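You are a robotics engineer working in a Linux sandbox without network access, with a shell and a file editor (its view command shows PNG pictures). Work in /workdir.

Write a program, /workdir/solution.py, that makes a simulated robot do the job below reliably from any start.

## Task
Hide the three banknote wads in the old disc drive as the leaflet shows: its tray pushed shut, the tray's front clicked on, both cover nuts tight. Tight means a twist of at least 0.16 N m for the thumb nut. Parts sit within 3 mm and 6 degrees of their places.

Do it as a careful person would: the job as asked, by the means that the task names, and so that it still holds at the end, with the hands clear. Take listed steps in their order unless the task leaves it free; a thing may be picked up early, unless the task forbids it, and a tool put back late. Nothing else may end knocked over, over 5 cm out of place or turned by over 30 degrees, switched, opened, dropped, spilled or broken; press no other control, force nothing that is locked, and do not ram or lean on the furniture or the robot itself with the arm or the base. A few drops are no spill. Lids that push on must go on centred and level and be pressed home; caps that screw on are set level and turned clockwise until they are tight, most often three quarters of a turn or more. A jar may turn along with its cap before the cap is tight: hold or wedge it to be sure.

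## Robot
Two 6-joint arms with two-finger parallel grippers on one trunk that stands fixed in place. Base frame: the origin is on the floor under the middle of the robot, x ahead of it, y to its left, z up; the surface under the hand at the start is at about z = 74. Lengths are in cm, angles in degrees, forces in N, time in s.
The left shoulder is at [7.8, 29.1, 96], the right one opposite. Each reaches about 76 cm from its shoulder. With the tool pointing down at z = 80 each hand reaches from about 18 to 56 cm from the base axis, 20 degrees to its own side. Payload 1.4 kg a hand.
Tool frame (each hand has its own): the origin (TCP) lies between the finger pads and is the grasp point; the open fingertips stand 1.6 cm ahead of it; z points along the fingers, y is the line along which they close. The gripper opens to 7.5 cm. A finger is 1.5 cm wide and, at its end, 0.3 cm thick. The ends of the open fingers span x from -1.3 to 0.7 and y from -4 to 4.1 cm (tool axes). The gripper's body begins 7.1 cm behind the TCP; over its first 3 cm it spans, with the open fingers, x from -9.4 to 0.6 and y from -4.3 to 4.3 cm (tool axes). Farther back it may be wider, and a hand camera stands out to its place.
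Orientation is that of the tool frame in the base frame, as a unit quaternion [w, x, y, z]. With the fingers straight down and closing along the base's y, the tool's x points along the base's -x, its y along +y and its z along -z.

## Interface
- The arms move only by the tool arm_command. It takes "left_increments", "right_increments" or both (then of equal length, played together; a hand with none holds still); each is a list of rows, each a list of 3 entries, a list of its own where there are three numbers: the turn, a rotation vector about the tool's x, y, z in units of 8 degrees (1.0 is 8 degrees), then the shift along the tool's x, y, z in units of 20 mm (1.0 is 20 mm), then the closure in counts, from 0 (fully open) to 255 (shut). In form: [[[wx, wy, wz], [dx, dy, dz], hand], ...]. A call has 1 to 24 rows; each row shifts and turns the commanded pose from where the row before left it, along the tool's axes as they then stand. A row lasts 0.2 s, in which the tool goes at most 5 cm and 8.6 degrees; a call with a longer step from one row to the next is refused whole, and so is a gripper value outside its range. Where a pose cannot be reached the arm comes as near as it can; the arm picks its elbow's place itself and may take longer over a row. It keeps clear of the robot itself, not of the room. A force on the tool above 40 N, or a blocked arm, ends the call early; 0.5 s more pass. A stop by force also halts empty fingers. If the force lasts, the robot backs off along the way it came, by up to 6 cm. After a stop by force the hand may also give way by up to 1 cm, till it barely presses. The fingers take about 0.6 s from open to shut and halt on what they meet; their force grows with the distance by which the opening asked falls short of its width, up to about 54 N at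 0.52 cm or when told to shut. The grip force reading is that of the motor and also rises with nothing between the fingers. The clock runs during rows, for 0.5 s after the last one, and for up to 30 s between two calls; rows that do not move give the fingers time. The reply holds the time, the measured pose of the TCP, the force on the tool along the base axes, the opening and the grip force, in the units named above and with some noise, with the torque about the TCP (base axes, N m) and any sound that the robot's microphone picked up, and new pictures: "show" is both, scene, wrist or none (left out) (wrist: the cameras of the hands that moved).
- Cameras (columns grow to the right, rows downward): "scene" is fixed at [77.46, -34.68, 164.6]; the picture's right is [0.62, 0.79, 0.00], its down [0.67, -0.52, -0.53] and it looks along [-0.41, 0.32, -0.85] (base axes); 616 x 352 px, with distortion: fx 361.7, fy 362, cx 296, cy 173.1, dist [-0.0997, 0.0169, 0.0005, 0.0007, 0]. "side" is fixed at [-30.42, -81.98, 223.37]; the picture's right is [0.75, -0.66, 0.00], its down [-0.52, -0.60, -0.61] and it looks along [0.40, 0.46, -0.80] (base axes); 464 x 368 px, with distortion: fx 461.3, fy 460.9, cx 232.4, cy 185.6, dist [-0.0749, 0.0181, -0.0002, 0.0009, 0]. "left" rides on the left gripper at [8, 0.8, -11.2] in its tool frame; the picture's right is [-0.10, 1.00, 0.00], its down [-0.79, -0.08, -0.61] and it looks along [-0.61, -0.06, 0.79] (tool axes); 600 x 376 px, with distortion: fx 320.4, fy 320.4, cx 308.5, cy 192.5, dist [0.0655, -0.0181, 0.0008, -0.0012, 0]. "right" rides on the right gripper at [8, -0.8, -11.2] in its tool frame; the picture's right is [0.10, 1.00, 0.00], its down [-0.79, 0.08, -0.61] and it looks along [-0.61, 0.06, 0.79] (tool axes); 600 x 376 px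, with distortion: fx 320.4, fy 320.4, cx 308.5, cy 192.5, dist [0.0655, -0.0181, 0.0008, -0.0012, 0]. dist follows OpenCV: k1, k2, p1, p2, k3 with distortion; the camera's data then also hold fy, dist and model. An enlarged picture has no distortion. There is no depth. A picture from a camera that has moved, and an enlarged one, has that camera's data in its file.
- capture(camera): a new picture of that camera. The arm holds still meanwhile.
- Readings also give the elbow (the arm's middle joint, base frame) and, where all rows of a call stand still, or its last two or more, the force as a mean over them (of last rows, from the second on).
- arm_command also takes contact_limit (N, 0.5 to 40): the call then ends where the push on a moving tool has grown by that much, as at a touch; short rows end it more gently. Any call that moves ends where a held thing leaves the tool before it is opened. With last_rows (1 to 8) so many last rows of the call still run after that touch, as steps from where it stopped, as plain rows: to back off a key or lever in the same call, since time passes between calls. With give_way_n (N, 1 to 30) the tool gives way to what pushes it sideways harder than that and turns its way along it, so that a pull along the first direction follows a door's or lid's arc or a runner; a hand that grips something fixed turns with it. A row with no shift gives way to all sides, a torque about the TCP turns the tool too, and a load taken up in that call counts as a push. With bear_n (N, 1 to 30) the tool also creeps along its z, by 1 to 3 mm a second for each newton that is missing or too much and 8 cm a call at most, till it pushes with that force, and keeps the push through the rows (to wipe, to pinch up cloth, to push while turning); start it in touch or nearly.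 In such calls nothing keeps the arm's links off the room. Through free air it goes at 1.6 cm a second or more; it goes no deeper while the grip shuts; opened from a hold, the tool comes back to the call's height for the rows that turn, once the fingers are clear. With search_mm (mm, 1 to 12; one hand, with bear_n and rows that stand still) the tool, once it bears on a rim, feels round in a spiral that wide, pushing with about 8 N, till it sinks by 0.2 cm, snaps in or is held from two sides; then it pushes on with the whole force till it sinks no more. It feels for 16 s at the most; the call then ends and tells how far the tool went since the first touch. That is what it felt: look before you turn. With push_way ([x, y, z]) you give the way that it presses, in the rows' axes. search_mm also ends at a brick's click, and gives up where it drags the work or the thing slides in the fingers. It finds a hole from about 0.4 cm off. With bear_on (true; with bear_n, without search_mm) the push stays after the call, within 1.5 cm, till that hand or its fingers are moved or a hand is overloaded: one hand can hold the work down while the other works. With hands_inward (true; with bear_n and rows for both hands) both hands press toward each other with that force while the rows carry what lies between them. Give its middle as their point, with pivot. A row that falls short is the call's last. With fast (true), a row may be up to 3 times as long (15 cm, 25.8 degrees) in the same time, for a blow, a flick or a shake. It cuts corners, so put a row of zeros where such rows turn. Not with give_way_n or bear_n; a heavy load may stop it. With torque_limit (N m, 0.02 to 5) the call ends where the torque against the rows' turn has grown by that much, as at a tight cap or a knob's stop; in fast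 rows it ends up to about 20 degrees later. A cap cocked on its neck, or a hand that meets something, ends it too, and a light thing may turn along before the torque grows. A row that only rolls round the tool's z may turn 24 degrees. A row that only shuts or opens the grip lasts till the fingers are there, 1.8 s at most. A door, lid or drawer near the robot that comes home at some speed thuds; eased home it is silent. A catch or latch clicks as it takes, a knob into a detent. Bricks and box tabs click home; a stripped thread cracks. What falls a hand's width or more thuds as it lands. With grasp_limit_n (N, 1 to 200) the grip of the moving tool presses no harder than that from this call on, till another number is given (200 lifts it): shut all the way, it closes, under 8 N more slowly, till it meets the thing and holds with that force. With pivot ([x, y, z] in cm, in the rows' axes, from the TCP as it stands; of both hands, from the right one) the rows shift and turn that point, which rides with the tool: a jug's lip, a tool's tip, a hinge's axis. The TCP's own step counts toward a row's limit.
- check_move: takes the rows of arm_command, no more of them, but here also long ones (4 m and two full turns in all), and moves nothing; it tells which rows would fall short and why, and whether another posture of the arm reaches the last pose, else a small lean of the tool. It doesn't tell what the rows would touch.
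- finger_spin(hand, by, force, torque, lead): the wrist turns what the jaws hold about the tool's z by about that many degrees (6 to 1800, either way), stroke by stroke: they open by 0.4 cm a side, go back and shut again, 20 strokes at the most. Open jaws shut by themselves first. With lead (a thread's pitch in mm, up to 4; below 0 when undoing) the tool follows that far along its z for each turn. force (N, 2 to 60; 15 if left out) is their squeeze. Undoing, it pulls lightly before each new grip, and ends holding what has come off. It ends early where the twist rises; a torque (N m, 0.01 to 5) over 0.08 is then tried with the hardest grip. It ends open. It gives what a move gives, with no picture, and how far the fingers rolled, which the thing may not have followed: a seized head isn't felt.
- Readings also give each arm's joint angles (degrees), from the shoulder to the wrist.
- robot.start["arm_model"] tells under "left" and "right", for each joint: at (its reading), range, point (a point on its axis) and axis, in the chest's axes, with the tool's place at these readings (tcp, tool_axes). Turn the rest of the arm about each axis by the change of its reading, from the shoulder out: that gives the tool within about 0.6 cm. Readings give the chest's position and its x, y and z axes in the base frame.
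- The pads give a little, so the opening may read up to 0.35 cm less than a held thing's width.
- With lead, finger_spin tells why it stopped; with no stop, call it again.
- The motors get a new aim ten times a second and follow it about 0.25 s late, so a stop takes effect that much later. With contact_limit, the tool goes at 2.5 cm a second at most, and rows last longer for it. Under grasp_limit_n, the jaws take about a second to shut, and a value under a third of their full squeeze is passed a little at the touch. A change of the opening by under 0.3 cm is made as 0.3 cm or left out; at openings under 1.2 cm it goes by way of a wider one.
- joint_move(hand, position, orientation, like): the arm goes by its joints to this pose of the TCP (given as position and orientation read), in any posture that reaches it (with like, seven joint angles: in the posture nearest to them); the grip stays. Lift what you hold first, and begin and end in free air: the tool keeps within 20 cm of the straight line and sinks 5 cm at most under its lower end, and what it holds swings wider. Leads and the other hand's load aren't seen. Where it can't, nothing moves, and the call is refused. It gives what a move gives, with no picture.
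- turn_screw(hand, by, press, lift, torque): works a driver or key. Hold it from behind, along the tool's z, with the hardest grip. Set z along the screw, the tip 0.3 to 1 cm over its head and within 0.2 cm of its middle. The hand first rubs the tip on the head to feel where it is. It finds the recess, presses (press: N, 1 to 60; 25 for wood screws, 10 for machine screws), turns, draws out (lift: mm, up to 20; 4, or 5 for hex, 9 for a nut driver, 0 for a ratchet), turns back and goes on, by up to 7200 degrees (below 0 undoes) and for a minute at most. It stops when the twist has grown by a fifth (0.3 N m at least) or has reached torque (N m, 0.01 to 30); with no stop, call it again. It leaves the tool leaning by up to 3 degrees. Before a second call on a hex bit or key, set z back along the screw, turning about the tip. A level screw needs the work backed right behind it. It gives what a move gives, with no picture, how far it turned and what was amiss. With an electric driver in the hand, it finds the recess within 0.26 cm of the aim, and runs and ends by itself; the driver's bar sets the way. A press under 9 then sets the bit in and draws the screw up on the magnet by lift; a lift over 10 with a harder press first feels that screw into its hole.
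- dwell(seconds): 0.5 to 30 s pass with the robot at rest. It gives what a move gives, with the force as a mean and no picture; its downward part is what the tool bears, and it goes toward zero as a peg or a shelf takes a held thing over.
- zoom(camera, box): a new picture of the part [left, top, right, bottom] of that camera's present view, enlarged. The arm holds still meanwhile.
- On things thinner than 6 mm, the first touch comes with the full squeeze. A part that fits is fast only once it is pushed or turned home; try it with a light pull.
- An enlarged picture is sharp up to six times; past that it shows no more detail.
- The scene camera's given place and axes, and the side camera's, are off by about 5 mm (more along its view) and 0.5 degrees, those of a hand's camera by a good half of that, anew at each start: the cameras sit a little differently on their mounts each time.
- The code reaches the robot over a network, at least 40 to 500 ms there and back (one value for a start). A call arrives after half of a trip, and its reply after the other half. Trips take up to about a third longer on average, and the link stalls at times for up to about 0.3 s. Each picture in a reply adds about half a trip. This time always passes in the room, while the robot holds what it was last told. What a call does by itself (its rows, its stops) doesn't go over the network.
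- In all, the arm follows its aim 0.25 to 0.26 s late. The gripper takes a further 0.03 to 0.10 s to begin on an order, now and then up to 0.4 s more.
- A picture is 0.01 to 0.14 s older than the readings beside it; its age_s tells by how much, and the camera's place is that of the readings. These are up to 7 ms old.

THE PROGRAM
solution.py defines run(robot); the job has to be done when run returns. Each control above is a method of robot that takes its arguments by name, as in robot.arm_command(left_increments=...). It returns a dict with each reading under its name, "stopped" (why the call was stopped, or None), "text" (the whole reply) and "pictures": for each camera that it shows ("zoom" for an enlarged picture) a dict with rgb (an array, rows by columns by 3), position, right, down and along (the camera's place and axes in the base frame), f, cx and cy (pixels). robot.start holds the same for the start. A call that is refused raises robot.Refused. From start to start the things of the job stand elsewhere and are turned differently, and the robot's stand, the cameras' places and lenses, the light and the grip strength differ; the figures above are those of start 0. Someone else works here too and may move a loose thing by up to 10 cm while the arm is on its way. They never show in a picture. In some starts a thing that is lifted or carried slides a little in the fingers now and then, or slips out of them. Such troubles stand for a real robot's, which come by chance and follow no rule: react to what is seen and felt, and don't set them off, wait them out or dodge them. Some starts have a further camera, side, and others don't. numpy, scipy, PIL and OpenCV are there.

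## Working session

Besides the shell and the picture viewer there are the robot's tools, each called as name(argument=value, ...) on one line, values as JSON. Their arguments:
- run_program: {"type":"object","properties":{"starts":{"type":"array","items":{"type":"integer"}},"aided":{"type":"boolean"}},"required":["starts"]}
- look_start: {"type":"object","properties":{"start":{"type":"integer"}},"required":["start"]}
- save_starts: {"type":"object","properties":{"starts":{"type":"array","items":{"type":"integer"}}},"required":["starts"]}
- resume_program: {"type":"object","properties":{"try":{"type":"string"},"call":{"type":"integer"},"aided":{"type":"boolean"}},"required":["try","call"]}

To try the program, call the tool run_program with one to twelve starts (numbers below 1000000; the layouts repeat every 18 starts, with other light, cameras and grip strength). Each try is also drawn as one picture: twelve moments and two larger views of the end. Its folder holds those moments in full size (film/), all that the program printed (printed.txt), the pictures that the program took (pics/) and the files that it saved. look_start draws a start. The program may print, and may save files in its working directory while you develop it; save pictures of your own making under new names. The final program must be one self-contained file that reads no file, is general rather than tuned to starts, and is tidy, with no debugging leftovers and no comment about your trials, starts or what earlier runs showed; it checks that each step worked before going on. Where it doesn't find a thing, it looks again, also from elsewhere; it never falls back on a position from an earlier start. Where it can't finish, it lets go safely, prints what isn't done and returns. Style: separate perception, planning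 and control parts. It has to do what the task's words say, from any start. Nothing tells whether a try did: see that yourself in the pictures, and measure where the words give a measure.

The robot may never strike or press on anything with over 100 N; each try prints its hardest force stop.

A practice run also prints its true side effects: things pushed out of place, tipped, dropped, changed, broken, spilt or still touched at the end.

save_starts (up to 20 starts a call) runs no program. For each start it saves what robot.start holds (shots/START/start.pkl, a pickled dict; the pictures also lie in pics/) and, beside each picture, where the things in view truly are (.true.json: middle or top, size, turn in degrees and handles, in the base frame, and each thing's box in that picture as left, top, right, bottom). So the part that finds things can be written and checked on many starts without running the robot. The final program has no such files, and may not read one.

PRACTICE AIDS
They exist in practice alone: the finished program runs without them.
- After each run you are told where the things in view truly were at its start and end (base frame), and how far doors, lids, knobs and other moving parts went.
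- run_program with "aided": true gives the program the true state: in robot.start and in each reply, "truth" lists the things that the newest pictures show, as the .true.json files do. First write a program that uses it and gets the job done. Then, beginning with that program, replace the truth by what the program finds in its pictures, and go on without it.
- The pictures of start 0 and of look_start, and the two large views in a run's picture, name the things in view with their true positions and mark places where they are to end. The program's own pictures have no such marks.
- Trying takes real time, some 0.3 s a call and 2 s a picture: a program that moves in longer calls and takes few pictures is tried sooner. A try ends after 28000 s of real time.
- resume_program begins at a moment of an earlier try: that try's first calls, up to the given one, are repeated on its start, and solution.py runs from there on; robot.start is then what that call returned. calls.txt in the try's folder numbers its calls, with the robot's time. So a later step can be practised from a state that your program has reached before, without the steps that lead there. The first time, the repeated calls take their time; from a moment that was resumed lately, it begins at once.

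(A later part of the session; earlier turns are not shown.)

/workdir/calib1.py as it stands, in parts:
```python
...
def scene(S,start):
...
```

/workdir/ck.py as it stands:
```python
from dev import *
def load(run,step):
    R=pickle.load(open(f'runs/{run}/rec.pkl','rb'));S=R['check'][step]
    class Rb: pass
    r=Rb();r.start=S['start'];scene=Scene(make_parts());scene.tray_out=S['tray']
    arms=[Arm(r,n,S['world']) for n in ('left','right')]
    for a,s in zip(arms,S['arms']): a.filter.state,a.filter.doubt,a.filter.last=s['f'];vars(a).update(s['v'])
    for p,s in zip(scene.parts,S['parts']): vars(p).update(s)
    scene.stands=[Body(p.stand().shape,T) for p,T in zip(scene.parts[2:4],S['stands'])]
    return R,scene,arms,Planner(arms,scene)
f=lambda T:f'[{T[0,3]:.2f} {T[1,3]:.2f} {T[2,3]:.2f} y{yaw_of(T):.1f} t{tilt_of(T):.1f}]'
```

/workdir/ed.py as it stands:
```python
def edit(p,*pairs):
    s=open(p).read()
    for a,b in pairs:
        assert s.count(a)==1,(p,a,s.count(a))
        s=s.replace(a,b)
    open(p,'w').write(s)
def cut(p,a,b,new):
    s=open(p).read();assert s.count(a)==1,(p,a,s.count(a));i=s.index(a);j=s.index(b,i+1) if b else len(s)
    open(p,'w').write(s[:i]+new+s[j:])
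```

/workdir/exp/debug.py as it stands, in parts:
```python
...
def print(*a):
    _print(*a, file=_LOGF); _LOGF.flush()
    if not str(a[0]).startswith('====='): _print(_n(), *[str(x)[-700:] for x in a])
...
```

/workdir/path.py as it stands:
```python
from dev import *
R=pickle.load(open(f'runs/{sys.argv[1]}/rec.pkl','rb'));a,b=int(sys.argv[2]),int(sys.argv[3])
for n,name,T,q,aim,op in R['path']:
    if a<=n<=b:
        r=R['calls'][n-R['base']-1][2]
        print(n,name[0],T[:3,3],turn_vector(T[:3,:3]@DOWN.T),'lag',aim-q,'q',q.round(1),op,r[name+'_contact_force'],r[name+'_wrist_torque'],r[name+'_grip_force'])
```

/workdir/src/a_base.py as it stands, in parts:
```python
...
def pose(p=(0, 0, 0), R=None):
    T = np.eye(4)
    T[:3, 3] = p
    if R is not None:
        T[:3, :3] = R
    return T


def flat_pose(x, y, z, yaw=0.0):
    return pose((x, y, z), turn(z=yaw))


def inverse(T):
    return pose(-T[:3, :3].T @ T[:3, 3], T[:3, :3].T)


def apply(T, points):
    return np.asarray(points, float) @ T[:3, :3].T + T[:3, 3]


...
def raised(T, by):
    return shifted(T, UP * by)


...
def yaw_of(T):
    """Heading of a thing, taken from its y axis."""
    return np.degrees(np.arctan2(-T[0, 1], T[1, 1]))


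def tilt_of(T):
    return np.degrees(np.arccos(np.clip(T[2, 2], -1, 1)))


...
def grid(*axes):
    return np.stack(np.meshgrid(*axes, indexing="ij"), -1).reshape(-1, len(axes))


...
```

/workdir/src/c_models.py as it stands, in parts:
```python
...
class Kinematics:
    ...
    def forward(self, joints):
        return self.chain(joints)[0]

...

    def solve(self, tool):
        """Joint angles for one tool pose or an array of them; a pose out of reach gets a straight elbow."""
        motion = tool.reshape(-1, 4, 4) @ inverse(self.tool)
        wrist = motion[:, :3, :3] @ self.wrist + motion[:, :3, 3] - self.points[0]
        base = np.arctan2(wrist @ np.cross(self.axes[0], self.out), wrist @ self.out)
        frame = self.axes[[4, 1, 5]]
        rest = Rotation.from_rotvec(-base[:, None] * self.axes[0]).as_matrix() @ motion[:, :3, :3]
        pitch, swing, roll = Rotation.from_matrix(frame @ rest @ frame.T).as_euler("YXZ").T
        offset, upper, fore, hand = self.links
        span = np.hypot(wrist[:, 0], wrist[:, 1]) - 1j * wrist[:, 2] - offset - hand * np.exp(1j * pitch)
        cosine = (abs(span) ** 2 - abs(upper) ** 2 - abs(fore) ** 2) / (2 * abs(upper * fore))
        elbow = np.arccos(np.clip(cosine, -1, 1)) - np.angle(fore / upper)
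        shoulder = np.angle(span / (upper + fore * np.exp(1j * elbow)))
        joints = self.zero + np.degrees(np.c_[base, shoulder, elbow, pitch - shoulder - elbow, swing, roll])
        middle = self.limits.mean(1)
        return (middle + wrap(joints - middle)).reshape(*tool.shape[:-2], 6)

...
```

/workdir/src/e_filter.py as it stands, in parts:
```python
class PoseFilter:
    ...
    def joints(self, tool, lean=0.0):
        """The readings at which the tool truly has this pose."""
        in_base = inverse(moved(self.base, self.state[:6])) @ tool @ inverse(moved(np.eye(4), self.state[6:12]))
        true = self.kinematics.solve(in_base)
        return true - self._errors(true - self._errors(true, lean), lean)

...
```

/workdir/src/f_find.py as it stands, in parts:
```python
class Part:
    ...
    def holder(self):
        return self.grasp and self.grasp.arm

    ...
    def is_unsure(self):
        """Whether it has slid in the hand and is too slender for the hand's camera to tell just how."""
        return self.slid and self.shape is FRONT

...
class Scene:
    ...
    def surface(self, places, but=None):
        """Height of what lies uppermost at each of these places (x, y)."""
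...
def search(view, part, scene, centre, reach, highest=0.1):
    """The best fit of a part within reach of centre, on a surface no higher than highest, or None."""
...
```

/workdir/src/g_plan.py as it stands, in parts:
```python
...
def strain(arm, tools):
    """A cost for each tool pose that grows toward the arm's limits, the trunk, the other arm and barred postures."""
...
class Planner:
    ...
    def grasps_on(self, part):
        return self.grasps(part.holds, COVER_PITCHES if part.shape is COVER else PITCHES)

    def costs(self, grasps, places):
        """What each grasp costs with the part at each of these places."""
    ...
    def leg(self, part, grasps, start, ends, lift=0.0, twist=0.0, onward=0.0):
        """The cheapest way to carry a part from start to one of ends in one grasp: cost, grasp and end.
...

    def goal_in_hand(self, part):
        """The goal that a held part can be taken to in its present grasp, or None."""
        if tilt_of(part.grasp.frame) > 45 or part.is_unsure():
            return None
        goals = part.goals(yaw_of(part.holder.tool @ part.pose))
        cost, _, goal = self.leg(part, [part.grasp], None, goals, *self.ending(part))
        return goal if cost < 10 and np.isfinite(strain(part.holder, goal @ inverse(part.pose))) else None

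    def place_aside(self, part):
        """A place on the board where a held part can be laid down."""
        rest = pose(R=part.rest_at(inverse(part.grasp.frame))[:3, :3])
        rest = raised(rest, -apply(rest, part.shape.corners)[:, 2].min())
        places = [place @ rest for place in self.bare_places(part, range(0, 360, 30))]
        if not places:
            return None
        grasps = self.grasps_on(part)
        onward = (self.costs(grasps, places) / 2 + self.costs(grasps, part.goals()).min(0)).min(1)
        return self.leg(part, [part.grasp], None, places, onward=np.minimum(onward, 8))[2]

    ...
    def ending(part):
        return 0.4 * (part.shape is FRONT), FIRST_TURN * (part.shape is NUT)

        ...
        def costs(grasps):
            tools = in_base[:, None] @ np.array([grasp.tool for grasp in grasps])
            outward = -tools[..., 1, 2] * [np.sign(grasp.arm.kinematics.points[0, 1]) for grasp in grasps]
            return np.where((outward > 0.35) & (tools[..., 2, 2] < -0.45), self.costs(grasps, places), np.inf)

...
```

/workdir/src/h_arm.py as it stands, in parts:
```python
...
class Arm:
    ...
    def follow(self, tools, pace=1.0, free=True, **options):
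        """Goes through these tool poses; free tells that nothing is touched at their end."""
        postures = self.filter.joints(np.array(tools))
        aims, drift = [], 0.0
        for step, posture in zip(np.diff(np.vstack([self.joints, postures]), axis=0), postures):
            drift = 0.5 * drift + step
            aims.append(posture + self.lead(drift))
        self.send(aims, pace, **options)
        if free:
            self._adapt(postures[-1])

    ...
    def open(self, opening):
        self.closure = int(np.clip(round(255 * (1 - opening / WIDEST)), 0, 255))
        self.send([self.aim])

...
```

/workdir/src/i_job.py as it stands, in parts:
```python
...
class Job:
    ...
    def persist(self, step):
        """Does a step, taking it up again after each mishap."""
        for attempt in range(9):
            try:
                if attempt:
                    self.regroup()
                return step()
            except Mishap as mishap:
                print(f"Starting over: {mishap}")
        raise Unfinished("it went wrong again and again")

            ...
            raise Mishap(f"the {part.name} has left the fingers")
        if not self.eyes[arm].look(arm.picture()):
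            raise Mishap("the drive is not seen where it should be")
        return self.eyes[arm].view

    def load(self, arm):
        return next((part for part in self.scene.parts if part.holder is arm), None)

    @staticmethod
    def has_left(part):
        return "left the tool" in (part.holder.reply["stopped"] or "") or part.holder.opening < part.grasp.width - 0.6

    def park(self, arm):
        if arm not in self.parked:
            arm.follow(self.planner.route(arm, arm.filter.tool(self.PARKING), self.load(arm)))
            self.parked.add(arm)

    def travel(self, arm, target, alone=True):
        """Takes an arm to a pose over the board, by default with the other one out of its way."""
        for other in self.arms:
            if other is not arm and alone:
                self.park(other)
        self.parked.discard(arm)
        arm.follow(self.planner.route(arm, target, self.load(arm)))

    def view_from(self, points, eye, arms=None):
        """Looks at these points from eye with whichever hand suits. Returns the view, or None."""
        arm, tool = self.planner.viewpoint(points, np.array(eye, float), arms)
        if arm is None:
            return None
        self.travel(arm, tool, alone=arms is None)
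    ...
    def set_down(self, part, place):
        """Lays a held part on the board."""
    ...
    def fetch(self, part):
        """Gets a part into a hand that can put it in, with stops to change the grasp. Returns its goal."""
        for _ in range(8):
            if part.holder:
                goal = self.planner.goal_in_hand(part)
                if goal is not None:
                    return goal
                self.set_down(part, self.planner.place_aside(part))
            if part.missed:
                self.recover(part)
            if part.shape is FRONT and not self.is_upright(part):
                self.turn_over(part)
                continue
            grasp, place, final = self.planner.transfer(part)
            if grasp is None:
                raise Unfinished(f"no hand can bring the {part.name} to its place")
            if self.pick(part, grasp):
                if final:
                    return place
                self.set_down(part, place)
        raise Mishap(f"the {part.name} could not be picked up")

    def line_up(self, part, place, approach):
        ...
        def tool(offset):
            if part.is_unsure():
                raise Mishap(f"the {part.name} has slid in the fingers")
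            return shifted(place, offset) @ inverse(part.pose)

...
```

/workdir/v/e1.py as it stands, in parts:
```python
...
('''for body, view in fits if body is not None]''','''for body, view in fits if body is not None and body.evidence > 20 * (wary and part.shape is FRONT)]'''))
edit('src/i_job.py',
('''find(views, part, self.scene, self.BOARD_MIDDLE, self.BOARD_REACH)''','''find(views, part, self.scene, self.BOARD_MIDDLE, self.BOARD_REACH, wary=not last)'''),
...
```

```bash
cd /workdir && python3 path.py 033_start61 682 706 | cut -c1-200; awk '/===== 8/{f=1} f' runs/033_start71/log.txt | cut -c1-250 | grep -v "regroup\|Starting over: the pose" | grep -v "turn_against\|shut 30\| 0.12 1 4" | tail -50
```

```text
682 r [4.97 8.28 7.72] [ 15.63 -25.62  58.73] lag [ 0.41 -0.13  1.27 -1.02 -0.08  0.19] q [ 38.2  57.9  54.8  42.4  77.9 -19.3] 2.2 [-0.9, -0.6, -0.1] [-0.03, -0.04, 0.01] 50.4
683 r [4.97 8.26 7.5 ] [ 15.3  -25.52  58.72] lag [ 0.37  0.23  1.2  -1.15  0.32  0.35] q [ 38.3  58.2  54.8  42.4  78.2 -19.3] 2.2 [0.2, -0.5, 0.1] [-0.01, 0.02, -0.02] 50.8
684 r [4.93 8.21 7.12] [ 15.39 -25.26  58.6 ] lag [ 0.34  0.2   1.02 -1.01  0.04  0.22] q [ 38.2  58.5  55.1  42.   78.1 -19.2] 2.2 [0.6, 0.9, 0.7] [-0.06, 0.02, 0.02] 51.1
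685 r [5.03 8.25 7.16] [ 15.28 -25.39  58.75] lag [ 0.38 -0.64  1.45 -1.43  0.13  0.18] q [ 38.2  58.6  54.7  42.2  78.2 -19.3] 2.2 [-1.7, -2.4, -0.7] [-0.01, -0.02, 0.01] 51.2
686 r [5.   8.26 7.19] [ 15.52 -25.36  58.61] lag [ 0.42 -1.07  1.07 -0.91  0.11  0.39] q [ 38.2  58.5  54.8  42.1  78.  -19.2] 2.2 [0.1, 0.2, -0.4] [0.0, -0.02, 0.0] 50.6
687 r [4.97 8.32 7.01] [ 15.42 -25.51  58.75] lag [ 0.39  0.43  0.96 -0.79  0.4   0.07] q [ 38.3  58.5  55.2  41.6  78.1 -19.2] 2.2 [1.2, 1.4, 3.1] [-0.08, 0.04, 0.02] 50.8
688 r [4.96 8.32 7.  ] [ 15.41 -25.5   58.6 ] lag [ 0.25  0.46  1.17 -1.15  0.3   0.15] q [ 38.3  58.5  55.3  41.5  78.1 -19.1] 2.2 [0.4, -0.4, 1.0] [-0.09, 0.1, -0.04] 50.3
689 r [4.98 8.3  6.99] [ 15.41 -25.51  58.65] lag [ 0.22  0.4   1.22 -1.23  0.32 -0.19] q [ 38.3  58.5  55.3  41.5  78.1 -19.1] 2.2 [0.3, 0.3, 1.2] [-0.13, 0.05, -0.02] 51.3
690 r [4.99 8.29 6.98] [ 15.4  -25.51  58.61] lag [ 0.29  0.4   1.19 -1.2   0.21  0.03] q [ 38.3  58.5  55.3  41.5  78.1 -19.1] 2.2 [0.8, -0.1, 1.1] [-0.06, 0.08, 0.03] 51.0
691 r [4.97 8.34 6.98] [ 15.38 -25.52  58.62] lag [ 0.31  0.38  1.22 -1.22 -0.   -0.1 ] q [ 38.3  58.6  55.3  41.5  78.2 -19.1] 2.2 [-0.1, -0.3, -0.1] [-0.04, 0.05, 0.0] 50.7
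692 r [5.   8.31 7.  ] [ 15.4  -25.52  58.65] lag [ 0.2   0.38  1.28 -1.24  0.18 -0.15] q [ 38.3  58.6  55.2  41.6  78.1 -19.1] 2.2 [-1.1, -0.3, 1.6] [-0.05, 0.06, 0.01] 51.1
693 r [4.98 8.3  7.04] [ 15.42 -25.52  58.62] lag [ 0.29  0.42  1.64 -0.47  0.43  0.01] q [ 38.3  58.5  55.3  41.5  78.1 -19.1] 2.2 [1.5, 2.0, 3.7] [-0.07, 0.09, 0.01] 51.1
694 r [4.89 8.36 7.06] [ 14.02 -26.66  51.79] lag [ 0.58 -0.36  2.19 -0.78  0.88  0.5 ] q [ 38.8  56.9  58.6  38.2  81.4 -12.4] 2.2 [2.4, 2.5, 3.2] [-0.09, 0.08, 0.08] 50.9
695 r [4.85 8.41 7.09] [ 12.04 -27.31  45.09] lag [ 0.53 -0.29  2.1  -0.72  0.55  0.33] q [39.5 56.3 59.8 37.  85.3 -5.8] 2.2 [3.9, 2.9, 3.5] [-0.09, 0.11, 0.04] 50.8
696 r [4.78 8.48 7.05] [ 10.45 -27.86  38.89] lag [ 0.51 -0.15  1.63 -0.27  0.68  0.8 ] q [40.2 56.  60.5 36.3 88.7  0.3] 2.2 [-1.3, -0.9, 2.0] [-0.04, 0.08, 0.04] 51.0
697 r [4.73 8.53 7.  ] [  8.16 -28.19  31.92] lag [ 0.35  1.25  1.15 -0.22  0.04  0.42] q [40.9 56.5 59.6 37.2 92.9  7.2] 2.2 [-2.2, -3.1, 1.9] [0.01, 0.05, 0.05] 51.3
698 r [4.72 8.55 7.  ] [  7.1  -28.47  25.38] lag [0.52 1.63 0.49 0.4  0.58 0.66] q [41.3 56.6 59.3 37.7 95.7 13.5] 2.2 [-3.6, -4.1, 1.8] [-0.01, 0.08, 0.03] 51.1
699 r [4.74 8.62 7.06] [  5.14 -28.63  18.72] lag [ 0.53  1.26  1.36 -0.42  0.44  0.64] q [42.  57.7 56.8 40.3 99.3 20.1] 2.2 [0.7, -0.7, 2.5] [0.01, 0.01, 0.06] 51.4
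700 r [4.73 8.67 7.  ] [  3.52 -28.55  12.38] lag [ 0.6   1.04  1.6  -0.5   0.68  0.99] q [ 42.4  59.1  54.1  43.2 102.3  26.5] 2.2 [-5.0, -5.2, 3.0] [0.06, 0.05, 0.02] 50.9
701 r [4.88 8.53 7.09] [  3.54 -28.73  12.22] lag [ 0.42 -1.35  0.53 -0.11  0.06  0.13] q [ 42.2  58.9  54.3  43.  102.3  26.5] 2.2 [2.3, 1.6, -1.8] [0.0, 0.02, -0.03] 51.2
702 r [4.77 8.68 7.17] [  3.51 -28.86  12.22] lag [ 0.42 -2.12  0.27 -0.29 -0.27  0.15] q [ 42.4  58.8  54.2  43.  102.4  26.7] 2.2 [4.6, 3.8, -2.4] [-0.01, 0.07, 0.03] 51.1
703 r [5.09 8.86 8.06] [  4.27 -29.35  12.36] lag [ 0.33 -2.22  1.12 -0.92  0.21  0.09] q [ 42.2  58.4  53.2  43.6 102.   26.3] 2.2 [0.2, -0.5, -1.6] [-0.01, -0.03, 0.02] 50.9
704 r [5.15 8.89 8.14] [  4.36 -29.56  12.25] lag [ 0.28 -1.66  0.83 -0.51  0.08  0.05] q [ 42.2  58.3  53.3  43.4 102.   26.4] 2.2 [3.3, 2.4, -0.3] [-0.01, 0.03, 0.01] 51.1
705 r [6.37 9.09 8.34] [ 14.93 -26.17  59.46] lag [-0.05 -0.2   1.08 -0.58 -0.27 -0.47] q [ 38.1  62.9  43.8  48.1  78.5 -20.2] 2.2 [-0.8, -0.8, -1.1] [0.0, -0.03, -0.04] 51.3
706 r [4.98 8.46 8.54] [ 10.17 -19.07  59.62] lag [ 0.38 -1.09  4.49 -1.55 -0.    0.24] q [ 39.7  73.6  20.1  68.3  82.5 -19.7] 2.2 [-0.5, -0.1, -0.5] [0.04, 0.0, 0.01] 51.5
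 647      look left 0.68 [ 0.    0.01  0.01 -0.   -0.02  0.03] cover:0.89/69 nut:0.89/35[-5.33 8.63 4.53 y0.0 t0.7]
 648      shut 60 -> None (1) (2.23, 54.5)
 667      wring [-5.33  8.63  4.53] 0.36 -> 0.32 (19) twist 0.38
===== 9 second nut tight call 670 cpu 126
 670  screw_on thumb nut
 670    start_thread thumb nut
 670      fetch thumb nut
 670        transfer thumb nut -> (<right p40 h90 w2.3> [5.20 8.70 4.40 y-30.0 t0.0] True) (0) 
 670        pick thumb nut <right p40 h90 w2.3>
 674          look right 0.61 [-0.01  0.04  0.02  0.16  0.03  0.01] wad:0.03/10 front:0.48/67 cover:0.78/47 nut:0.29/2 nut:0.74/33[-14.02 -13.56 -0.00 y-0.0 t0.1]
 676          look right 0.52 [-0.02  0.04 -0.01  0.03  0.02  0.09] wad:0.00/11 card:0.03/17 front:0.45/65 cover:0.74/18 nut:0.33/2 nut:0.72/34[-14.03 -13.58 0.00 y-0.0 t0.1]
 678          settle [-14.03 -14.29 3.73 y90.0 t139.9] 0.15 -> None (1) [-0.13 -0.01  0.01 -0.2  -0.14 -0.08]
 680          look right 0.50 [ 0.04  0.02  0.03  0.05 -0.05 -0.01] wad:0.00/11 card:0.07/28 front:0.58/57 cover:0.66/22 nut:0.78/33[-14.03 -13.60 0.00 y-0.0 t0.1]
 682          settle [-14.03 -14.31 1.94 y90.0 t139.9] 0.09 2.00 -> None (2) [-0.02 -0.04  0.05 -0.1  -0.17 -0.18]
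 683          shut 60 -> None (1) (2.2, 55.1)
 685          look right 0.53 [-0.03  0.03 -0.    0.02  0.05  0.09] wad:0.00/11 card:0.04/18 front:0.55/76 cover:0.88/39 nut:0.07/0 nut*:0.78/24[-13.46 -13.70 2.78 y-0.3 t0.4]
 685        pick  -> True (15) 
 685      fetch  -> [5.20 8.70 4.40 y-30.0 t0.0] (15) 
 685      line_up thumb nut [5.20 8.70 4.40 y-30.0 t0.0] [[0.   0.   2.2 ] [0.   0.   1.25]]
 687        look right 0.71 [-0.08  0.   -0.01 -0.14  0.1  -0.02] cover:0.76/28 nut:0.65/20 nut*:0.73/24[5.66 8.61 7.87 y-29.9 t0.6]
 690        settle [4.87 8.14 8.47 y60.2 t140.1] 0.15 1.16 3 -> None (3) [ 0.04  0.04  0.07  0.33 -0.48 -0.05]
 691        look right 0.72 [ 0.04  0.    0.04 -0.03 -0.14 -0.03] cover:0.74/36 nut:0.68/31 nut*:0.73/23[5.25 8.59 6.66 y-30.0 t0.5]
 693        settle [4.87 8.15 7.51 y60.2 t140.1] 0.15 1.16 3 -> None (2) [-0.02  0.13  0.22  0.62 -0.97  0.1 ]
 694        look right 0.71 [-0.02 -0.03 -0.05 -0.01  0.09 -0.05] cover:0.71/40 nut:0.77/26 nut*:0.75/23[5.28 8.68 5.64 y-29.9 t0.9]
 704        settle [4.87 8.16 7.51 y60.2 t140.1] 0.06 1.16 -> None (10) [-0.17  0.17  0.01  0.35 -0.39  0.06]
 705        look right 0.70 [ 0.01  0.02  0.    0.02 -0.07  0.02] cover:0.73/40 nut:0.68/26 nut*:0.76/23[5.26 8.66 5.67 y-29.9 t0.5]
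 707        settle [4.88 8.16 7.51 y60.2 t140.2] 0.06 1.16 -> None (2) [-0.03  0.04 -0.05  0.29 -0.5  -0.17]
 708        look right 0.70 [-0.01  0.03  0.03  0.03 -0.02  0.01] cover:0.72/39 nut:0.68/27 nut*:0.77/23[5.32 8.66 5.87 y-29.9 t0.3]
 712        settle [4.88 8.17 7.51 y60.2 t140.3] 0.06 1.16 -> None (4) [ 0.04 -0.    0.04  0.59 -0.63 -0.08]
 712      try_thread thumb nut [5.20 8.70 4.40 y-30.0 t0.0]
 721        lower [4.88 8.17 6.76 y60.2 t140.3] 0 0.06 -> 0.28 (9) [ 0.05 -0.06 -0.28  0.29 -0.6  -0.07]
 732        is_tied  -> False (3) 
 732      try_thread  -> False (20) 
 732      fetch thumb nut
 732      fetch  -> [5.20 8.70 4.40 y-30.0 t0.0] (0) 
 732      line_up thumb nut [5.17 8.73 4.40 y-30.0 t0.0] [[0.   0.   1.25]]
 733        look right 0.68 [ 0.01 -0.07 -0.05 -0.11  0.03 -0.06] cover:0.76/31 nut*:0.86/25[5.21 8.83 6.35 y-77.5 t6.8]
 737        settle [5.03 8.49 7.47 y60.2 t146.0] 0.15 1.16 3 -> None (4) [-0.17 -0.06 -0.06  0.07 -0.16  0.16]
 738        look right 0.58 [-0.09 -0.06 -0.1  -0.18  0.2   0.02] cover:0.66/38 nut:0.28/25 nut*:0.85/26[5.33 8.69 5.79 y-30.0 t0.5]
Starting over: the hand does not get where it should be
Stopped: it went wrong again and again. Not done: second nut tight
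 750  clear_hands 
 750    place_aside thumb nut -> [-15.00 1.00 0.00 y-90.0 t0.0] (0) 
 750    set_down thumb nut [-15.00 1.00 0.00 y-90.0 t0.0]
 753      look right 0.67 [-0.12  0.04 -0.09 -0.1   0.2   0.29] front:0.82/32 cover:0.86/53 nut:0.35/4 nut*:0.83/25[-15.39 0.85 2.01 y-89.8 t0.7]
 756      settle [-15.22 1.01 2.57 y0.2 t147.1] 0.15 1.16 3 -> None (3) [ 0.03 -0.01 -0.1  -0.45  0.47  0.1 ]
 767      lower [-15.22 1.01 1.62 y0.2 t147.1] 0 0.50 -> 0.34 (11) [-0.1  -0.11 -0.34 -0.57  0.59 -0.13]
 767      release thumb nut
 771      look right 0.66 [-0.01 -0.03 -0.03 -0.02  0.03 -0.05] front:0.82/34 cover:0.87/70 nut:0.45/6 nut:0.83/34[-14.80 1.15 0.24 y-89.9 t0.9]
end 772 cpu 163
```

```bash
cd /workdir && cat > t_thread.py <<'EOF'
import glob,re
for f in sorted(glob.glob('runs/0[23]*/log.txt')):
    L=open(f).read().split('\n');g=None
    for i,l in enumerate(L):
        m=re.search(r'pick thumb nut <(\w+) p(-?\d+) h(-?\d+)',l)
        if m:g=m.groups()
        m=re.search(r'try_thread  -> (\w+)',l)
        if m:
            low=[x for x in L[max(0,i-4):i] if ' lower ' in x]
            nxt=[x for x in L[i:i+8] if 'nut*' in x]
            print(f.split('/')[1],l.split()[0],g,m.group(1),re.search(r'-> .*',low[-1]).group(0) if low else '',re.search(r'nut\*\S+.*',nxt[0]).group(0) if nxt and m.group(1)=='False' else '')
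EOF
python3 t_thread.py
```

```text
028_start11 443 ('right', '0', '60') True -> 0.16 (8) [ 0.04 -0.06 -0.16 -0.3  -0.32  0.09] 
028_start11 674 ('right', '15', '90') False -> 0.32 (15) [ 0.06 -0.08 -0.32 -0.21  0.29  0.04] nut*:0.37/24[5.48 8.77 6.29 y-78.3 t1.0]
028_start11 698 ('right', '15', '90') True -> 0.16 (7) [-0.04  0.01 -0.16  0.1   0.05 -0.06] 
030_start37 445 ('right', '-5', '30') True -> 0.11 (11) [-0.11  0.08 -0.11  0.02 -0.03  0.14] 
030_start37 645 ('right', '5', '-30') True -> 0.11 (8) [ 0.08 -0.12 -0.11  0.32 -0.2  -0.13] 
030_start40 470 ('left', '0', '-120') True -> 0.07 (13) [ 0.03  0.12 -0.07  0.02 -0.28  0.11] 
030_start40 662 ('left', '25', '-90') True -> 0.03 (11) [ 0.12  0.13 -0.03  0.05  0.21  0.27] 
030_start46 542 ('right', '20', '90') True -> 0.16 (16) [-0.07  0.06 -0.16  0.33 -0.11  0.21] 
030_start46 758 ('right', '35', '60') True -> 0.13 (17) [-0.05 -0.02 -0.13  0.12 -0.23 -0.21] 
031_start36 407 ('left', '0', '-120') True -> 0.16 (9) [ 0.01  0.04 -0.16  0.17 -0.28 -0.05] 
031_start36 621 ('left', '-10', '180') True -> -0.00 (21) [-0.09 -0.07  0.    0.01 -0.21 -0.27] 
031_start38 457 ('right', '5', '-60') True -> 0.15 (9) [-0.04 -0.09 -0.15  0.32 -0.27 -0.03] 
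031_start38 650 ('right', '25', '-60') True -> 0.31 (18) [-0.1  -0.02 -0.31  0.82 -1.01 -0.03] 
031_start39 393 ('left', '0', '-150') True -> 0.13 (10) [-0.01  0.08 -0.13  0.22 -0.25  0.04] 
031_start39 607 ('left', '20', '-60') True -> 0.16 (20) [ 0.04 -0.04 -0.16 -0.07 -0.46  0.01] 
031_start48 480 ('right', '0', '90') True -> 0.07 (9) [ 0.02 -0.07 -0.07  0.18 -0.04 -0.01] 
031_start48 717 ('right', '20', '-90') True -> 0.20 (21) [-0.01 -0.04 -0.2   0.22 -0.12  0.  ] 
031_start49 466 ('left', '-5', '60') True -> 0.11 (12) [-0.03  0.01 -0.11  0.02 -0.15 -0.04] 
031_start49 682 ('left', '30', '-60') True -> 0.36 (24) [ 0.07 -0.11 -0.36  0.01  0.14 -0.05] 
032_start43 563 ('right', '10', '90') True -> 0.19 (12) [-0.09  0.16 -0.19  0.62 -0.26  0.06] 
032_start43 659 ('right', '30', '-30') True -> -0.20 (2) [ 0.12  0.09  0.2   0.54 -0.63  0.06] 
032_start44 1107 ('right', '5', '60') True -> 0.13 (11) [-0.12  0.1  -0.13  0.12 -0.01  0.23] 
032_start44 1204 ('right', '30', '30') True -> 0.02 (6) [-0.11  0.19 -0.02 -0.02  0.13  0.24] 
033_start61 477 ('right', '10', '-60') True -> 0.18 (10) [ 0.07  0.02 -0.18  0.34 -0.46  0.05] 
033_start61 703 ('right', '30', '90') False -> 0.20 (10) [-0.01  0.   -0.2   0.27 -0.41  0.01] nut*:0.86/24[5.69 9.03 6.13 y-77.5 t10.3]
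033_start62 436 ('right', '5', '120') True -> 0.16 (11) [-0.01  0.03 -0.16  0.22 -0.05 -0.04] 
033_start62 660 ('right', '30', '90') True -> 0.14 (14) [ 0.11  0.01 -0.14  0.43 -0.51 -0.  ] 
033_start63 705 ('right', '15', '-30') True -> 0.24 (23) [ 0.08  0.03 -0.24  0.25 -0.38  0.01] 
033_start63 917 ('right', '35', '90') False -> 0.34 (24) [-0.09 -0.16 -0.34 -0.24 -0.03  0.06] nut*:0.82/26[5.60 8.99 6.18 y-77.4 t1.4]
033_start63 962 ('right', '35', '90') False -> 0.36 (6) [-0.15 -0.06 -0.36  0.14 -0.18  0.13] nut*:0.81/26[5.60 8.85 5.90 y-77.8 t1.6]
033_start63 991 ('right', '35', '90') False -> 0.30 (11) [-0.21 -0.14 -0.3  -0.47  0.49  0.12] nut*:0.82/26[5.68 8.83 5.80 y-77.8 t1.3]
033_start63 1018 ('right', '35', '90') False -> 0.32 (13) [-0.22 -0.06 -0.32  0.21 -0.3   0.06] nut*:0.87/26[-15.40 0.75 1.81 y0.3 t0.7]
033_start63 1085 ('left', '25', '30') True -> 0.02 (22) [ 0.07  0.2  -0.02  0.13 -0.42  0.18] 
033_start65 541 ('right', '0', '60') True -> 0.26 (17) [ 0.01  0.01 -0.26  0.14 -0.12  0.03] 
033_start65 699 ('right', '15', '-90') True -> 0.24 (12) [-0.01 -0.01 -0.24 -0.04  0.04 -0.04] 
033_start68 628 ('left', '20', '-60') True -> 0.26 (17) [ 0.08  0.02 -0.26 -0.08 -0.14  0.13] 
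033_start68 819 ('left', '30', '-60') True -> 0.20 (24) [ 0.16  0.14 -0.2  -0.01  0.03  0.04] 
033_start69 511 ('left', '0', '-150') True -> 0.11 (8) [-0.    0.05 -0.11 -0.19 -0.29 -0.  ] 
033_start69 693 ('left', '20', '-60') True -> 0.00 (5) [ 0.11  0.04 -0.   -0.06  0.27 -0.02] 
033_start70 541 ('right', '25', '90') True -> 0.25 (15) [ 0.03 -0.02 -0.25 -0.1   0.14  0.03] 
033_start70 728 ('left', '30', '-60') True -> 0.25 (20) [-0.04 -0.01 -0.25 -0.08  0.07  0.03] 
033_start71 515 ('right', '20', '90') True -> 0.31 (13) [-0.02  0.08 -0.31  0.35 -0.43 -0.01] 
033_start71 732 ('right', '40', '90') False -> 0.28 (9) [ 0.05 -0.06 -0.28  0.29 -0.6  -0.07] nut*:0.86/25[5.21 8.83 6.35 y-77.5 t6.8]
```

```bash
cd /workdir && cat show.py && python3 show.py 033_start61 682 704 -s 1.6
```

```text
# show.py run [call numbers of looks...] : overlay sheet v/a.png
from dev import *
import argparse
ap=argparse.ArgumentParser();ap.add_argument('run');ap.add_argument('n',nargs='*',type=int);ap.add_argument('-s',type=float,default=1);ap.add_argument('-c',type=int,default=3);ap.add_argument('-b',nargs=4,type=int);ap.add_argument('-p',action='store_true')
A=ap.parse_args()
R=pickle.load(open(f'runs/{A.run}/rec.pkl','rb'));ims=[];names=[];P=make_parts()
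for L in R['log']:
    if L['n'] not in A.n: continue
    pic=(R['calls'][L['k']][2] if L['k']>=0 else R['start'])['pictures'][L['arm']]
    v=View(pic,L['carrier'],L['mount']);v.hide_gripper(L['opening']);S=Scene([]);S.tray_out=L['tray']
    im=overlay(v,[] if A.p else S.fixed()+[Body(P[i].shape,T,held=h) for i,T,h,m,s in L['notes']],s=A.s,mask=not A.p)
    if A.b: b=(np.array(A.b)*A.s).astype(int);im=im[b[1]:b[3],b[0]:b[2]]
    ims.append(im);names.append(L['n'])
sheet(ims,min(A.c,len(ims)),names=names)
```

View /workdir/v/a.png

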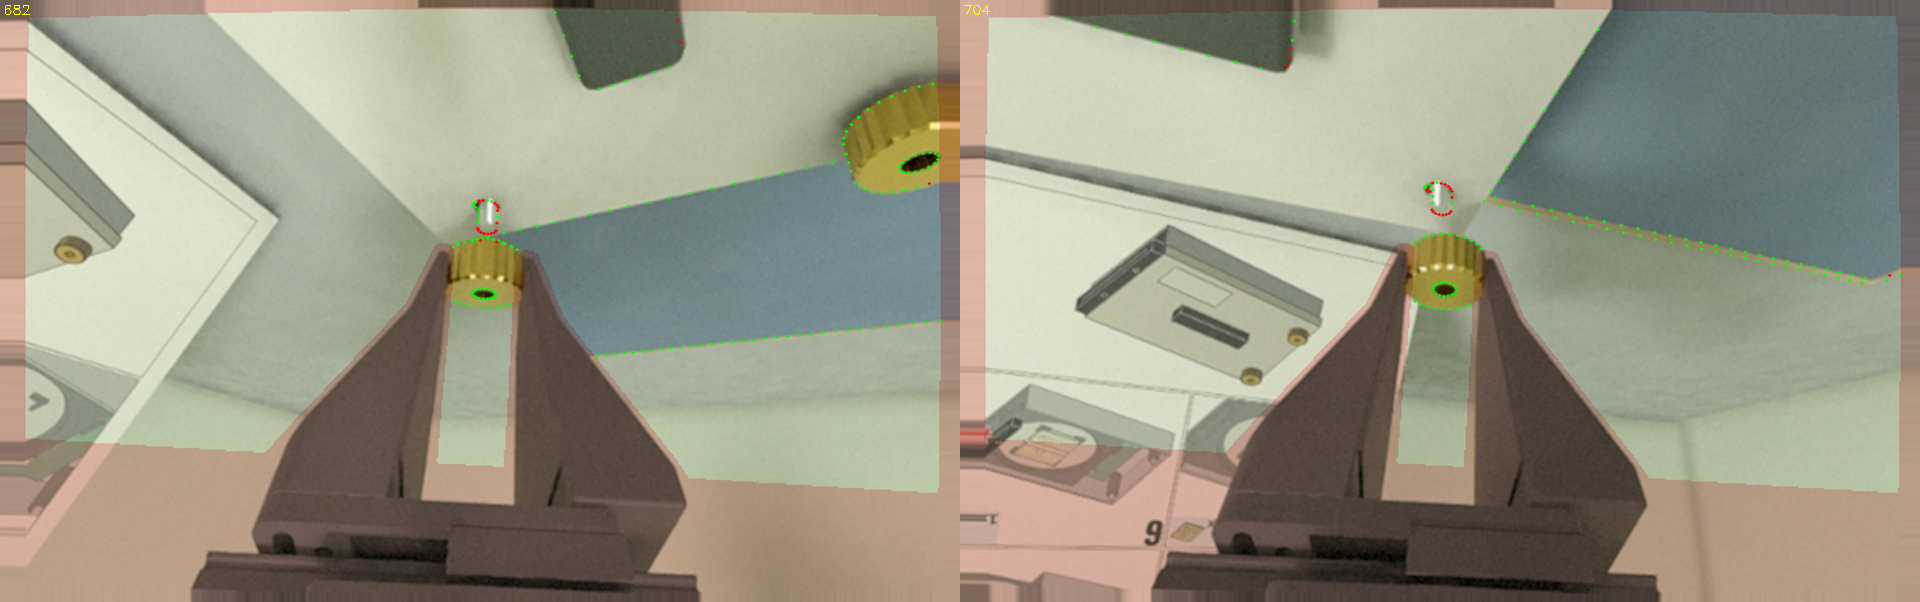

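```bash
cd /workdir && python3 - <<'EOF'
from ed import *
edit('src/c_models.py',
('''    def solve(self, tool):
        """Joint angles for one tool pose or an array of them; a pose out of reach gets a straight elbow."""''',
'''    def solve(self, tool, bend=0.0):
        """Joint angles for one tool pose or an array of them. Rather than bend the elbow less, the arm falls short."""'''),
('np.arccos(np.clip(cosine, -1, 1)) - np.angle','np.arccos(np.clip(cosine, -1, np.cos(np.radians(bend)))) - np.angle'))
edit('src/h_arm.py',
('''        """Goes through these tool poses; free tells that nothing is touched at their end."""
        postures = self.filter.joints(np.array(tools))
''','''        """Goes through these tool poses as far as it reaches; free tells that nothing is touched at their end."""
        postures = self.kinematics.solve(self.kinematics.forward(self.filter.joints(np.array(tools))), bend=12)
'''))
cut('src/g_plan.py','    def goal_in_hand(self, part):','    def place_aside','''    @staticmethod
    def still_suits(part, place):
        """Whether a held part, as it has come to sit in the fingers, can still be put at this place."""
        meant, actual = strain(part.holder, raised(place, 1) @ np.array([part.grasp.tool, inverse(part.pose)]))
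        return actual < meant + 0.8 and not part.is_unsure()

    def goal_in_hand(self, part):
        """The goal that a held part can be taken to in its present grasp, or None."""
        goals = [goal for goal in part.goals(yaw_of(part.holder.tool @ part.pose)) if self.still_suits(part, goal)]
        if tilt_of(part.grasp.frame) > 45 or not goals:
            return None
        cost, _, goal = self.leg(part, [part.grasp], None, goals, *self.ending(part))
        return goal if cost < 10 else None

''')
edit('src/i_job.py',
('''                if final:
                    return place
                self.set_down(part, place)
''','''                if not final:
                    self.set_down(part, place)
                elif self.planner.still_suits(part, place):
                    return place
'''),
('''            if part.is_unsure():
                raise Mishap''','''            if not self.planner.still_suits(part, place):
                raise Mishap'''),
('for attempt in range(9):\n            try:','for attempt in range(14):\n            try:'))
EOF
cat > t_stop.py <<'EOF'
from ck import *
import types
def places(P,part,margin,step,yaws):
    cells = grid(np.arange(-30.0, 30,.5), np.arange(-55.0, 55,.5))
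    h=P.scene.surface(cells, part).reshape(120,220)
    half = abs(part.shape.corners).max(0)
    wide = grid(*(np.linspace(-r, r, int(4 * r) + 2) for r in half[:2] + margin), [0])
    foot = grid(*(np.linspace(-r, r, int(4 * r) + 2) for r in half[:2] + .3), [0])
    out=[]
    for x,y,yaw in grid(np.arange(-15.0, 9, step), np.arange(-39.0, 34, step), yaws):
        def at(p):
            r,c=np.round(2*apply(flat_pose(x + 30, y + 55, 0, yaw), p)[:, :2]).astype(int).T
            return h[r.clip(0,119),c.clip(0,219)]
        if (at(foot)>-.05).all() and (at(wide)<.05).all(): out.append(flat_pose(x,y,0,yaw))
    return out
for run in sys.argv[1:]:
    R,S,arms,P=load(run,7);cover=S.parts[5];print(run,f(cover.pose))
    grasps=P.grasps_on(cover);goals=cover.goals()
    g=lambda G:f'{G.arm.name[0]}{G.pitch:+d} y{G.frame[1,3]} h{yaw_of(G.frame):.0f}'
    cg=P.costs(grasps,goals)[0];cs=P.costs(grasps,[cover.pose])[0]
    print(' goal',[(g(grasps[k]),round(cg[k],1),grasps[k].arm.filter.joints(goals[0]@grasps[k].tool)[2].round()) for k in np.argsort(cg)[:14]])
    print(' start',[(g(grasps[k]),round(cs[k],1),grasps[k].arm.filter.joints(cover.pose@grasps[k].tool)[2].round()) for k in np.argsort(cs)[:5]])
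    for margin,step,dy in((2,2,30),(1.2,1,15),(.8,1,15)):
        stops=places(P,cover,margin,step,range(0,360,dy))
        there=P.costs(grasps,stops)/2
        a,b=there+cs/2,there+cg
        tot=a.min(1)+b.min(1)
        print(' ',margin,len(stops))
        for k in np.argsort(tot)[:4]:
            G=grasps[b[k].argmin()];G0=grasps[a[k].argmin()]
            print('    ',f(stops[k]),round(tot[k],1),g(G0),G0.arm.filter.joints(stops[k]@G0.tool).round(),g(G),G.arm.filter.joints(stops[k]@G.tool).round(),G.arm.filter.joints(goals[0]@G.tool).round())
EOF
OMP_NUM_THREADS=1 python3 t_stop.py 033_start59 033_start71
```

```text
033_start59 [1.99 25.18 -0.01 y0.1 t0.2]
 goal [('r-20 y0.0 h-90', np.float64(0.9), np.float64(53.0)), ('r-15 y0.0 h-90', np.float64(1.0), np.float64(49.0)), ('r-15 y-2.6 h-90', np.float64(1.4), np.float64(52.0)), ('r-20 y-2.6 h-90', np.float64(1.5), np.float64(55.0)), ('r-10 y0.0 h-90', np.float64(1.6), np.float64(44.0)), ('r-10 y-2.6 h-90', np.float64(1.6), np.float64(49.0)), ('r+35 y0.0 h90', np.float64(2.1), np.float64(50.0)), ('r+30 y0.0 h90', np.float64(2.2), np.float64(45.0)), ('r-20 y2.6 h-90', np.float64(2.3), np.float64(49.0)), ('r+30 y-2.6 h90', np.float64(2.5), np.float64(50.0)), ('r+35 y-2.6 h90', np.float64(2.6), np.float64(54.0)), ('r+25 y-2.6 h90', np.float64(2.6), np.float64(45.0)), ('r-15 y2.6 h-90', np.float64(2.9), np.float64(43.0)), ('r+35 y2.6 h90', np.float64(3.3), np.float64(46.0))]
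 start [('l-5 y0.0 h90', np.float64(0.1), np.float64(57.0)), ('l-10 y0.0 h90', np.float64(0.2), np.float64(59.0)), ('l+0 y0.0 h90', np.float64(0.2), np.float64(55.0)), ('l-15 y0.0 h90', np.float64(0.3), np.float64(60.0)), ('l+5 y0.0 h90', np.float64(0.4), np.float64(53.0))]
  2 60
     [-9.00 23.00 0.00 y-0.0 t0.0] 4.6 l-5 y0.0 h90 [ 12.  39. 101.  39.  86. 104.] r+35 y-2.6 h90 [ 42.  68.  46.  44.  64. -41.] [ 16.  60.  54.  59.  56. -70.]
     [-9.00 23.00 0.00 y180.0 t0.0] inf l-5 y0.0 h90 [ 28.  47.  85.  49.  95. -61.] l-20 y0.0 h90 [ 33.  56.  73.  61. 108. -54.] [ 30.  76.  27.  66.  73. 123.]
     [-9.00 25.00 0.00 y-0.0 t0.0] inf l-5 y0.0 h90 [  9.  38. 102.  39.  86. 101.] l-20 y0.0 h90 [  3.  41. 104.  34.  71.  95.] [ 30.  76.  27.  66.  73. 123.]
     [-9.00 25.00 0.00 y180.0 t0.0] inf l-5 y0.0 h90 [ 26.  46.  89.  48.  95. -63.] l-20 y0.0 h90 [ 31.  54.  78.  58. 108. -57.] [ 30.  76.  27.  66.  73. 123.]
  1.2 428
     [-10.00 23.00 0.00 y-0.0 t0.0] 4.4 l-5 y0.0 h90 [ 13.  37. 104.  38.  86. 104.] r+35 y-2.6 h90 [ 43.  66.  52.  41.  64. -40.] [ 16.  60.  54.  59.  56. -70.]
     [-6.00 21.00 0.00 y-75.0 t0.0] 4.4 l+0 y0.0 h90 [18. 57. 66. 57. 91. 35.] r+35 y-2.6 h90 [ 51.  65.  53.  36. 109.  31.] [ 16.  60.  54.  59.  56. -70.]
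     [-5.00 21.00 0.00 y-75.0 t0.0] 4.5 l+0 y0.0 h90 [18. 59. 61. 59. 91. 34.] r+35 y-2.6 h90 [ 50.  67.  49.  38. 108.  31.] [ 16.  60.  54.  59.  56. -70.]
     [-9.00 23.00 0.00 y-0.0 t0.0] 4.6 l-5 y0.0 h90 [ 12.  39. 101.  39.  86. 104.] r+35 y-2.6 h90 [ 42.  68.  46.  44.  64. -41.] [ 16.  60.  54.  59.  56. -70.]
  0.8 498
     [-6.00 20.00 0.00 y-75.0 t0.0] 3.8 l+0 y0.0 h90 [20. 57. 65. 57. 91. 36.] r+35 y0.0 h90 [ 48.  70.  44.  40. 108.  29.] [ 18.  62.  50.  59.  56. -67.]
     [-10.00 22.00 0.00 y-0.0 t0.0] 4.1 l-5 y0.0 h90 [ 14.  38. 103.  38.  86. 106.] r+35 y0.0 h90 [ 44.  69.  44.  44.  65. -39.] [ 18.  62.  50.  59.  56. -67.]
     [-9.00 22.00 0.00 y-0.0 t0.0] 4.3 l-5 y0.0 h90 [ 14.  39. 100.  39.  86. 105.] r+35 y-2.6 h90 [ 42.  66.  51.  42.  64. -42.] [ 16.  60.  54.  59.  56. -70.]
     [-10.00 23.00 0.00 y-0.0 t0.0] 4.4 l-5 y0.0 h90 [ 13.  37. 104.  38.  86. 104.] r+35 y-2.6 h90 [ 43.  66.  52.  41.  64. -40.] [ 16.  60.  54.  59.  56. -70.]
033_start71 [1.93 25.18 -0.01 y0.2 t0.3]
 goal [('r-10 y0.0 h-90', np.float64(0.3), np.float64(61.0)), ('r-15 y0.0 h-90', np.float64(0.3), np.float64(65.0)), ('r-20 y0.0 h-90', np.float64(0.5), np.float64(68.0)), ('r-5 y0.0 h-90', np.float64(0.5), np.float64(57.0)), ('r-5 y-2.6 h-90', np.float64(0.8), np.float64(62.0)), ('r-10 y-2.6 h-90', np.float64(0.9), np.float64(65.0)), ('r+0 y-2.6 h-90', np.float64(1.0), np.float64(57.0)), ('r-15 y-2.6 h-90', np.float64(1.1), np.float64(68.0)), ('r+25 y0.0 h90', np.float64(1.1), np.float64(57.0)), ('r+0 y0.0 h-90', np.float64(1.2), np.float64(52.0)), ('r+30 y0.0 h90', np.float64(1.2), np.float64(62.0)), ('r-20 y-2.6 h-90', np.float64(1.3), np.float64(71.0)), ('r-15 y2.6 h-90', np.float64(1.5), np.float64(61.0)), ('r-20 y2.6 h-90', np.float64(1.5), np.float64(65.0))]
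 start [('l-10 y0.0 h90', np.float64(0.6), np.float64(51.0)), ('l-5 y0.0 h90', np.float64(0.7), np.float64(49.0)), ('l-15 y0.0 h90', np.float64(0.7), np.float64(52.0)), ('l-20 y0.0 h90', np.float64(0.8), np.float64(53.0)), ('l+0 y0.0 h90', np.float64(0.9), np.float64(47.0))]
  2 60
     [-9.00 23.00 0.00 y-0.0 t0.0] 4.5 l-5 y0.0 h90 [ 12.  42.  95.  45.  85. 100.] r+35 y-2.6 h90 [ 45.  61.  59.  30.  66. -40.] [ 17.  52.  69.  45.  57. -71.]
     [-7.00 21.00 0.00 y-90.0 t0.0] 4.7 l+0 y0.0 h90 [19. 59. 62. 62. 90. 17.] r+35 y-2.6 h90 [ 56.  66.  49.  40. 118.  49.] [ 17.  52.  69.  45.  57. -71.]
     [-5.00 21.00 0.00 y-90.0 t0.0] 5.4 l+5 y0.0 h90 [19. 59. 62. 58. 92. 17.] r+35 y-2.6 h90 [ 54.  70.  41.  43. 118.  48.] [ 17.  52.  69.  45.  57. -71.]
     [-7.00 23.00 0.00 y-0.0 t0.0] 5.7 l-5 y0.0 h90 [11. 46. 89. 48. 85. 99.] r+35 y-2.6 h90 [ 43.  66.  50.  35.  66. -42.] [ 17.  52.  69.  45.  57. -71.]
  1.2 428
     [-6.00 21.00 0.00 y-75.0 t0.0] 3.6 l+0 y0.0 h90 [18. 61. 59. 64. 90. 31.] r+35 y0.0 h90 [ 52.  66.  50.  31. 110.  30.] [ 20.  54.  66.  44.  58. -67.]
     [-7.00 20.00 0.00 y-90.0 t0.0] 3.6 l+0 y0.0 h90 [21. 60. 60. 63. 90. 18.] r+35 y0.0 h90 [ 53.  68.  45.  41. 117.  46.] [ 20.  54.  66.  44.  58. -67.]
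     [-5.00 21.00 0.00 y-75.0 t0.0] 3.9 l+0 y0.0 h90 [17. 63. 54. 66. 90. 30.] r+35 y0.0 h90 [ 51.  69.  45.  33. 110.  30.] [ 20.  54.  66.  44.  58. -67.]
     [-6.00 22.00 0.00 y-75.0 t0.0] 4.0 l+0 y0.0 h90 [17. 60. 61. 63. 90. 30.] r+35 y0.0 h90 [ 52.  69.  44.  35. 110.  31.] [ 20.  54.  66.  44.  58. -67.]
  0.8 498
     [-6.00 20.00 0.00 y-75.0 t0.0] 3.3 l+0 y0.0 h90 [19. 61. 57. 64. 90. 32.] r+35 y0.0 h90 [ 51.  64.  55.  29. 110.  30.] [ 20.  54.  66.  44.  58. -67.]
     [-6.00 21.00 0.00 y-75.0 t0.0] 3.6 l+0 y0.0 h90 [18. 61. 59. 64. 90. 31.] r+35 y0.0 h90 [ 52.  66.  50.  31. 110.  30.] [ 20.  54.  66.  44.  58. -67.]
     [-7.00 20.00 0.00 y-90.0 t0.0] 3.6 l+0 y0.0 h90 [21. 60. 60. 63. 90. 18.] r+35 y0.0 h90 [ 53.  68.  45.  41. 117.  46.] [ 20.  54.  66.  44.  58. -67.]
     [-10.00 22.00 0.00 y-0.0 t0.0] 3.7 l-5 y0.0 h90 [ 13.  41.  98.  44.  85. 102.] r+35 y0.0 h90 [ 47.  63.  57.  30.  67. -39.] [ 20.  54.  66.  44.  58. -67.]
```

look_start(start=5)

```text
time_s: 0.0
left_position: [26.62, 6.62, 97.14]
left_orientation: [0.004, 0.002, 1.0, 0.0]
left_contact_force: [0.0, 0.0, -1.3]
left_wrist_torque: [-0.04, 0.01, -0.01]
left_opening: 7.5
left_grip_force: 0.1
left_joint angles: [43.3, 15.1, 0.0, 89.3, 75.2, 90.4, 43.1]
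left_elbow: [12.41, 23.9, 121.51]
right_position: [29.52, -15.0, 100.97]
right_orientation: [-0.009, -0.002, 1.0, -0.001]
right_contact_force: [0.7, -1.0, 0.4]
right_wrist_torque: [-0.02, 0.03, -0.02]
right_opening: 7.5
right_grip_force: 0.0
right_joint angles: [28.0, 11.0, 0.0, 85.9, 84.1, 89.6, 27.9]
right_elbow: [12.2, -26.69, 121.91]
chest position: [0.01, 0.0, 96.01]
chest axes: [[1.0, 0.0004, 0.0], [-0.0004, 1.0, 0.0], [0.0, 0.0, 1.0]]
pictures: runs/034_start5/pics/000_scene.png, runs/034_start5/pics/000_right.png, runs/034_start5/pics/000_left.png, runs/034_start5/pics/000_side.png
```

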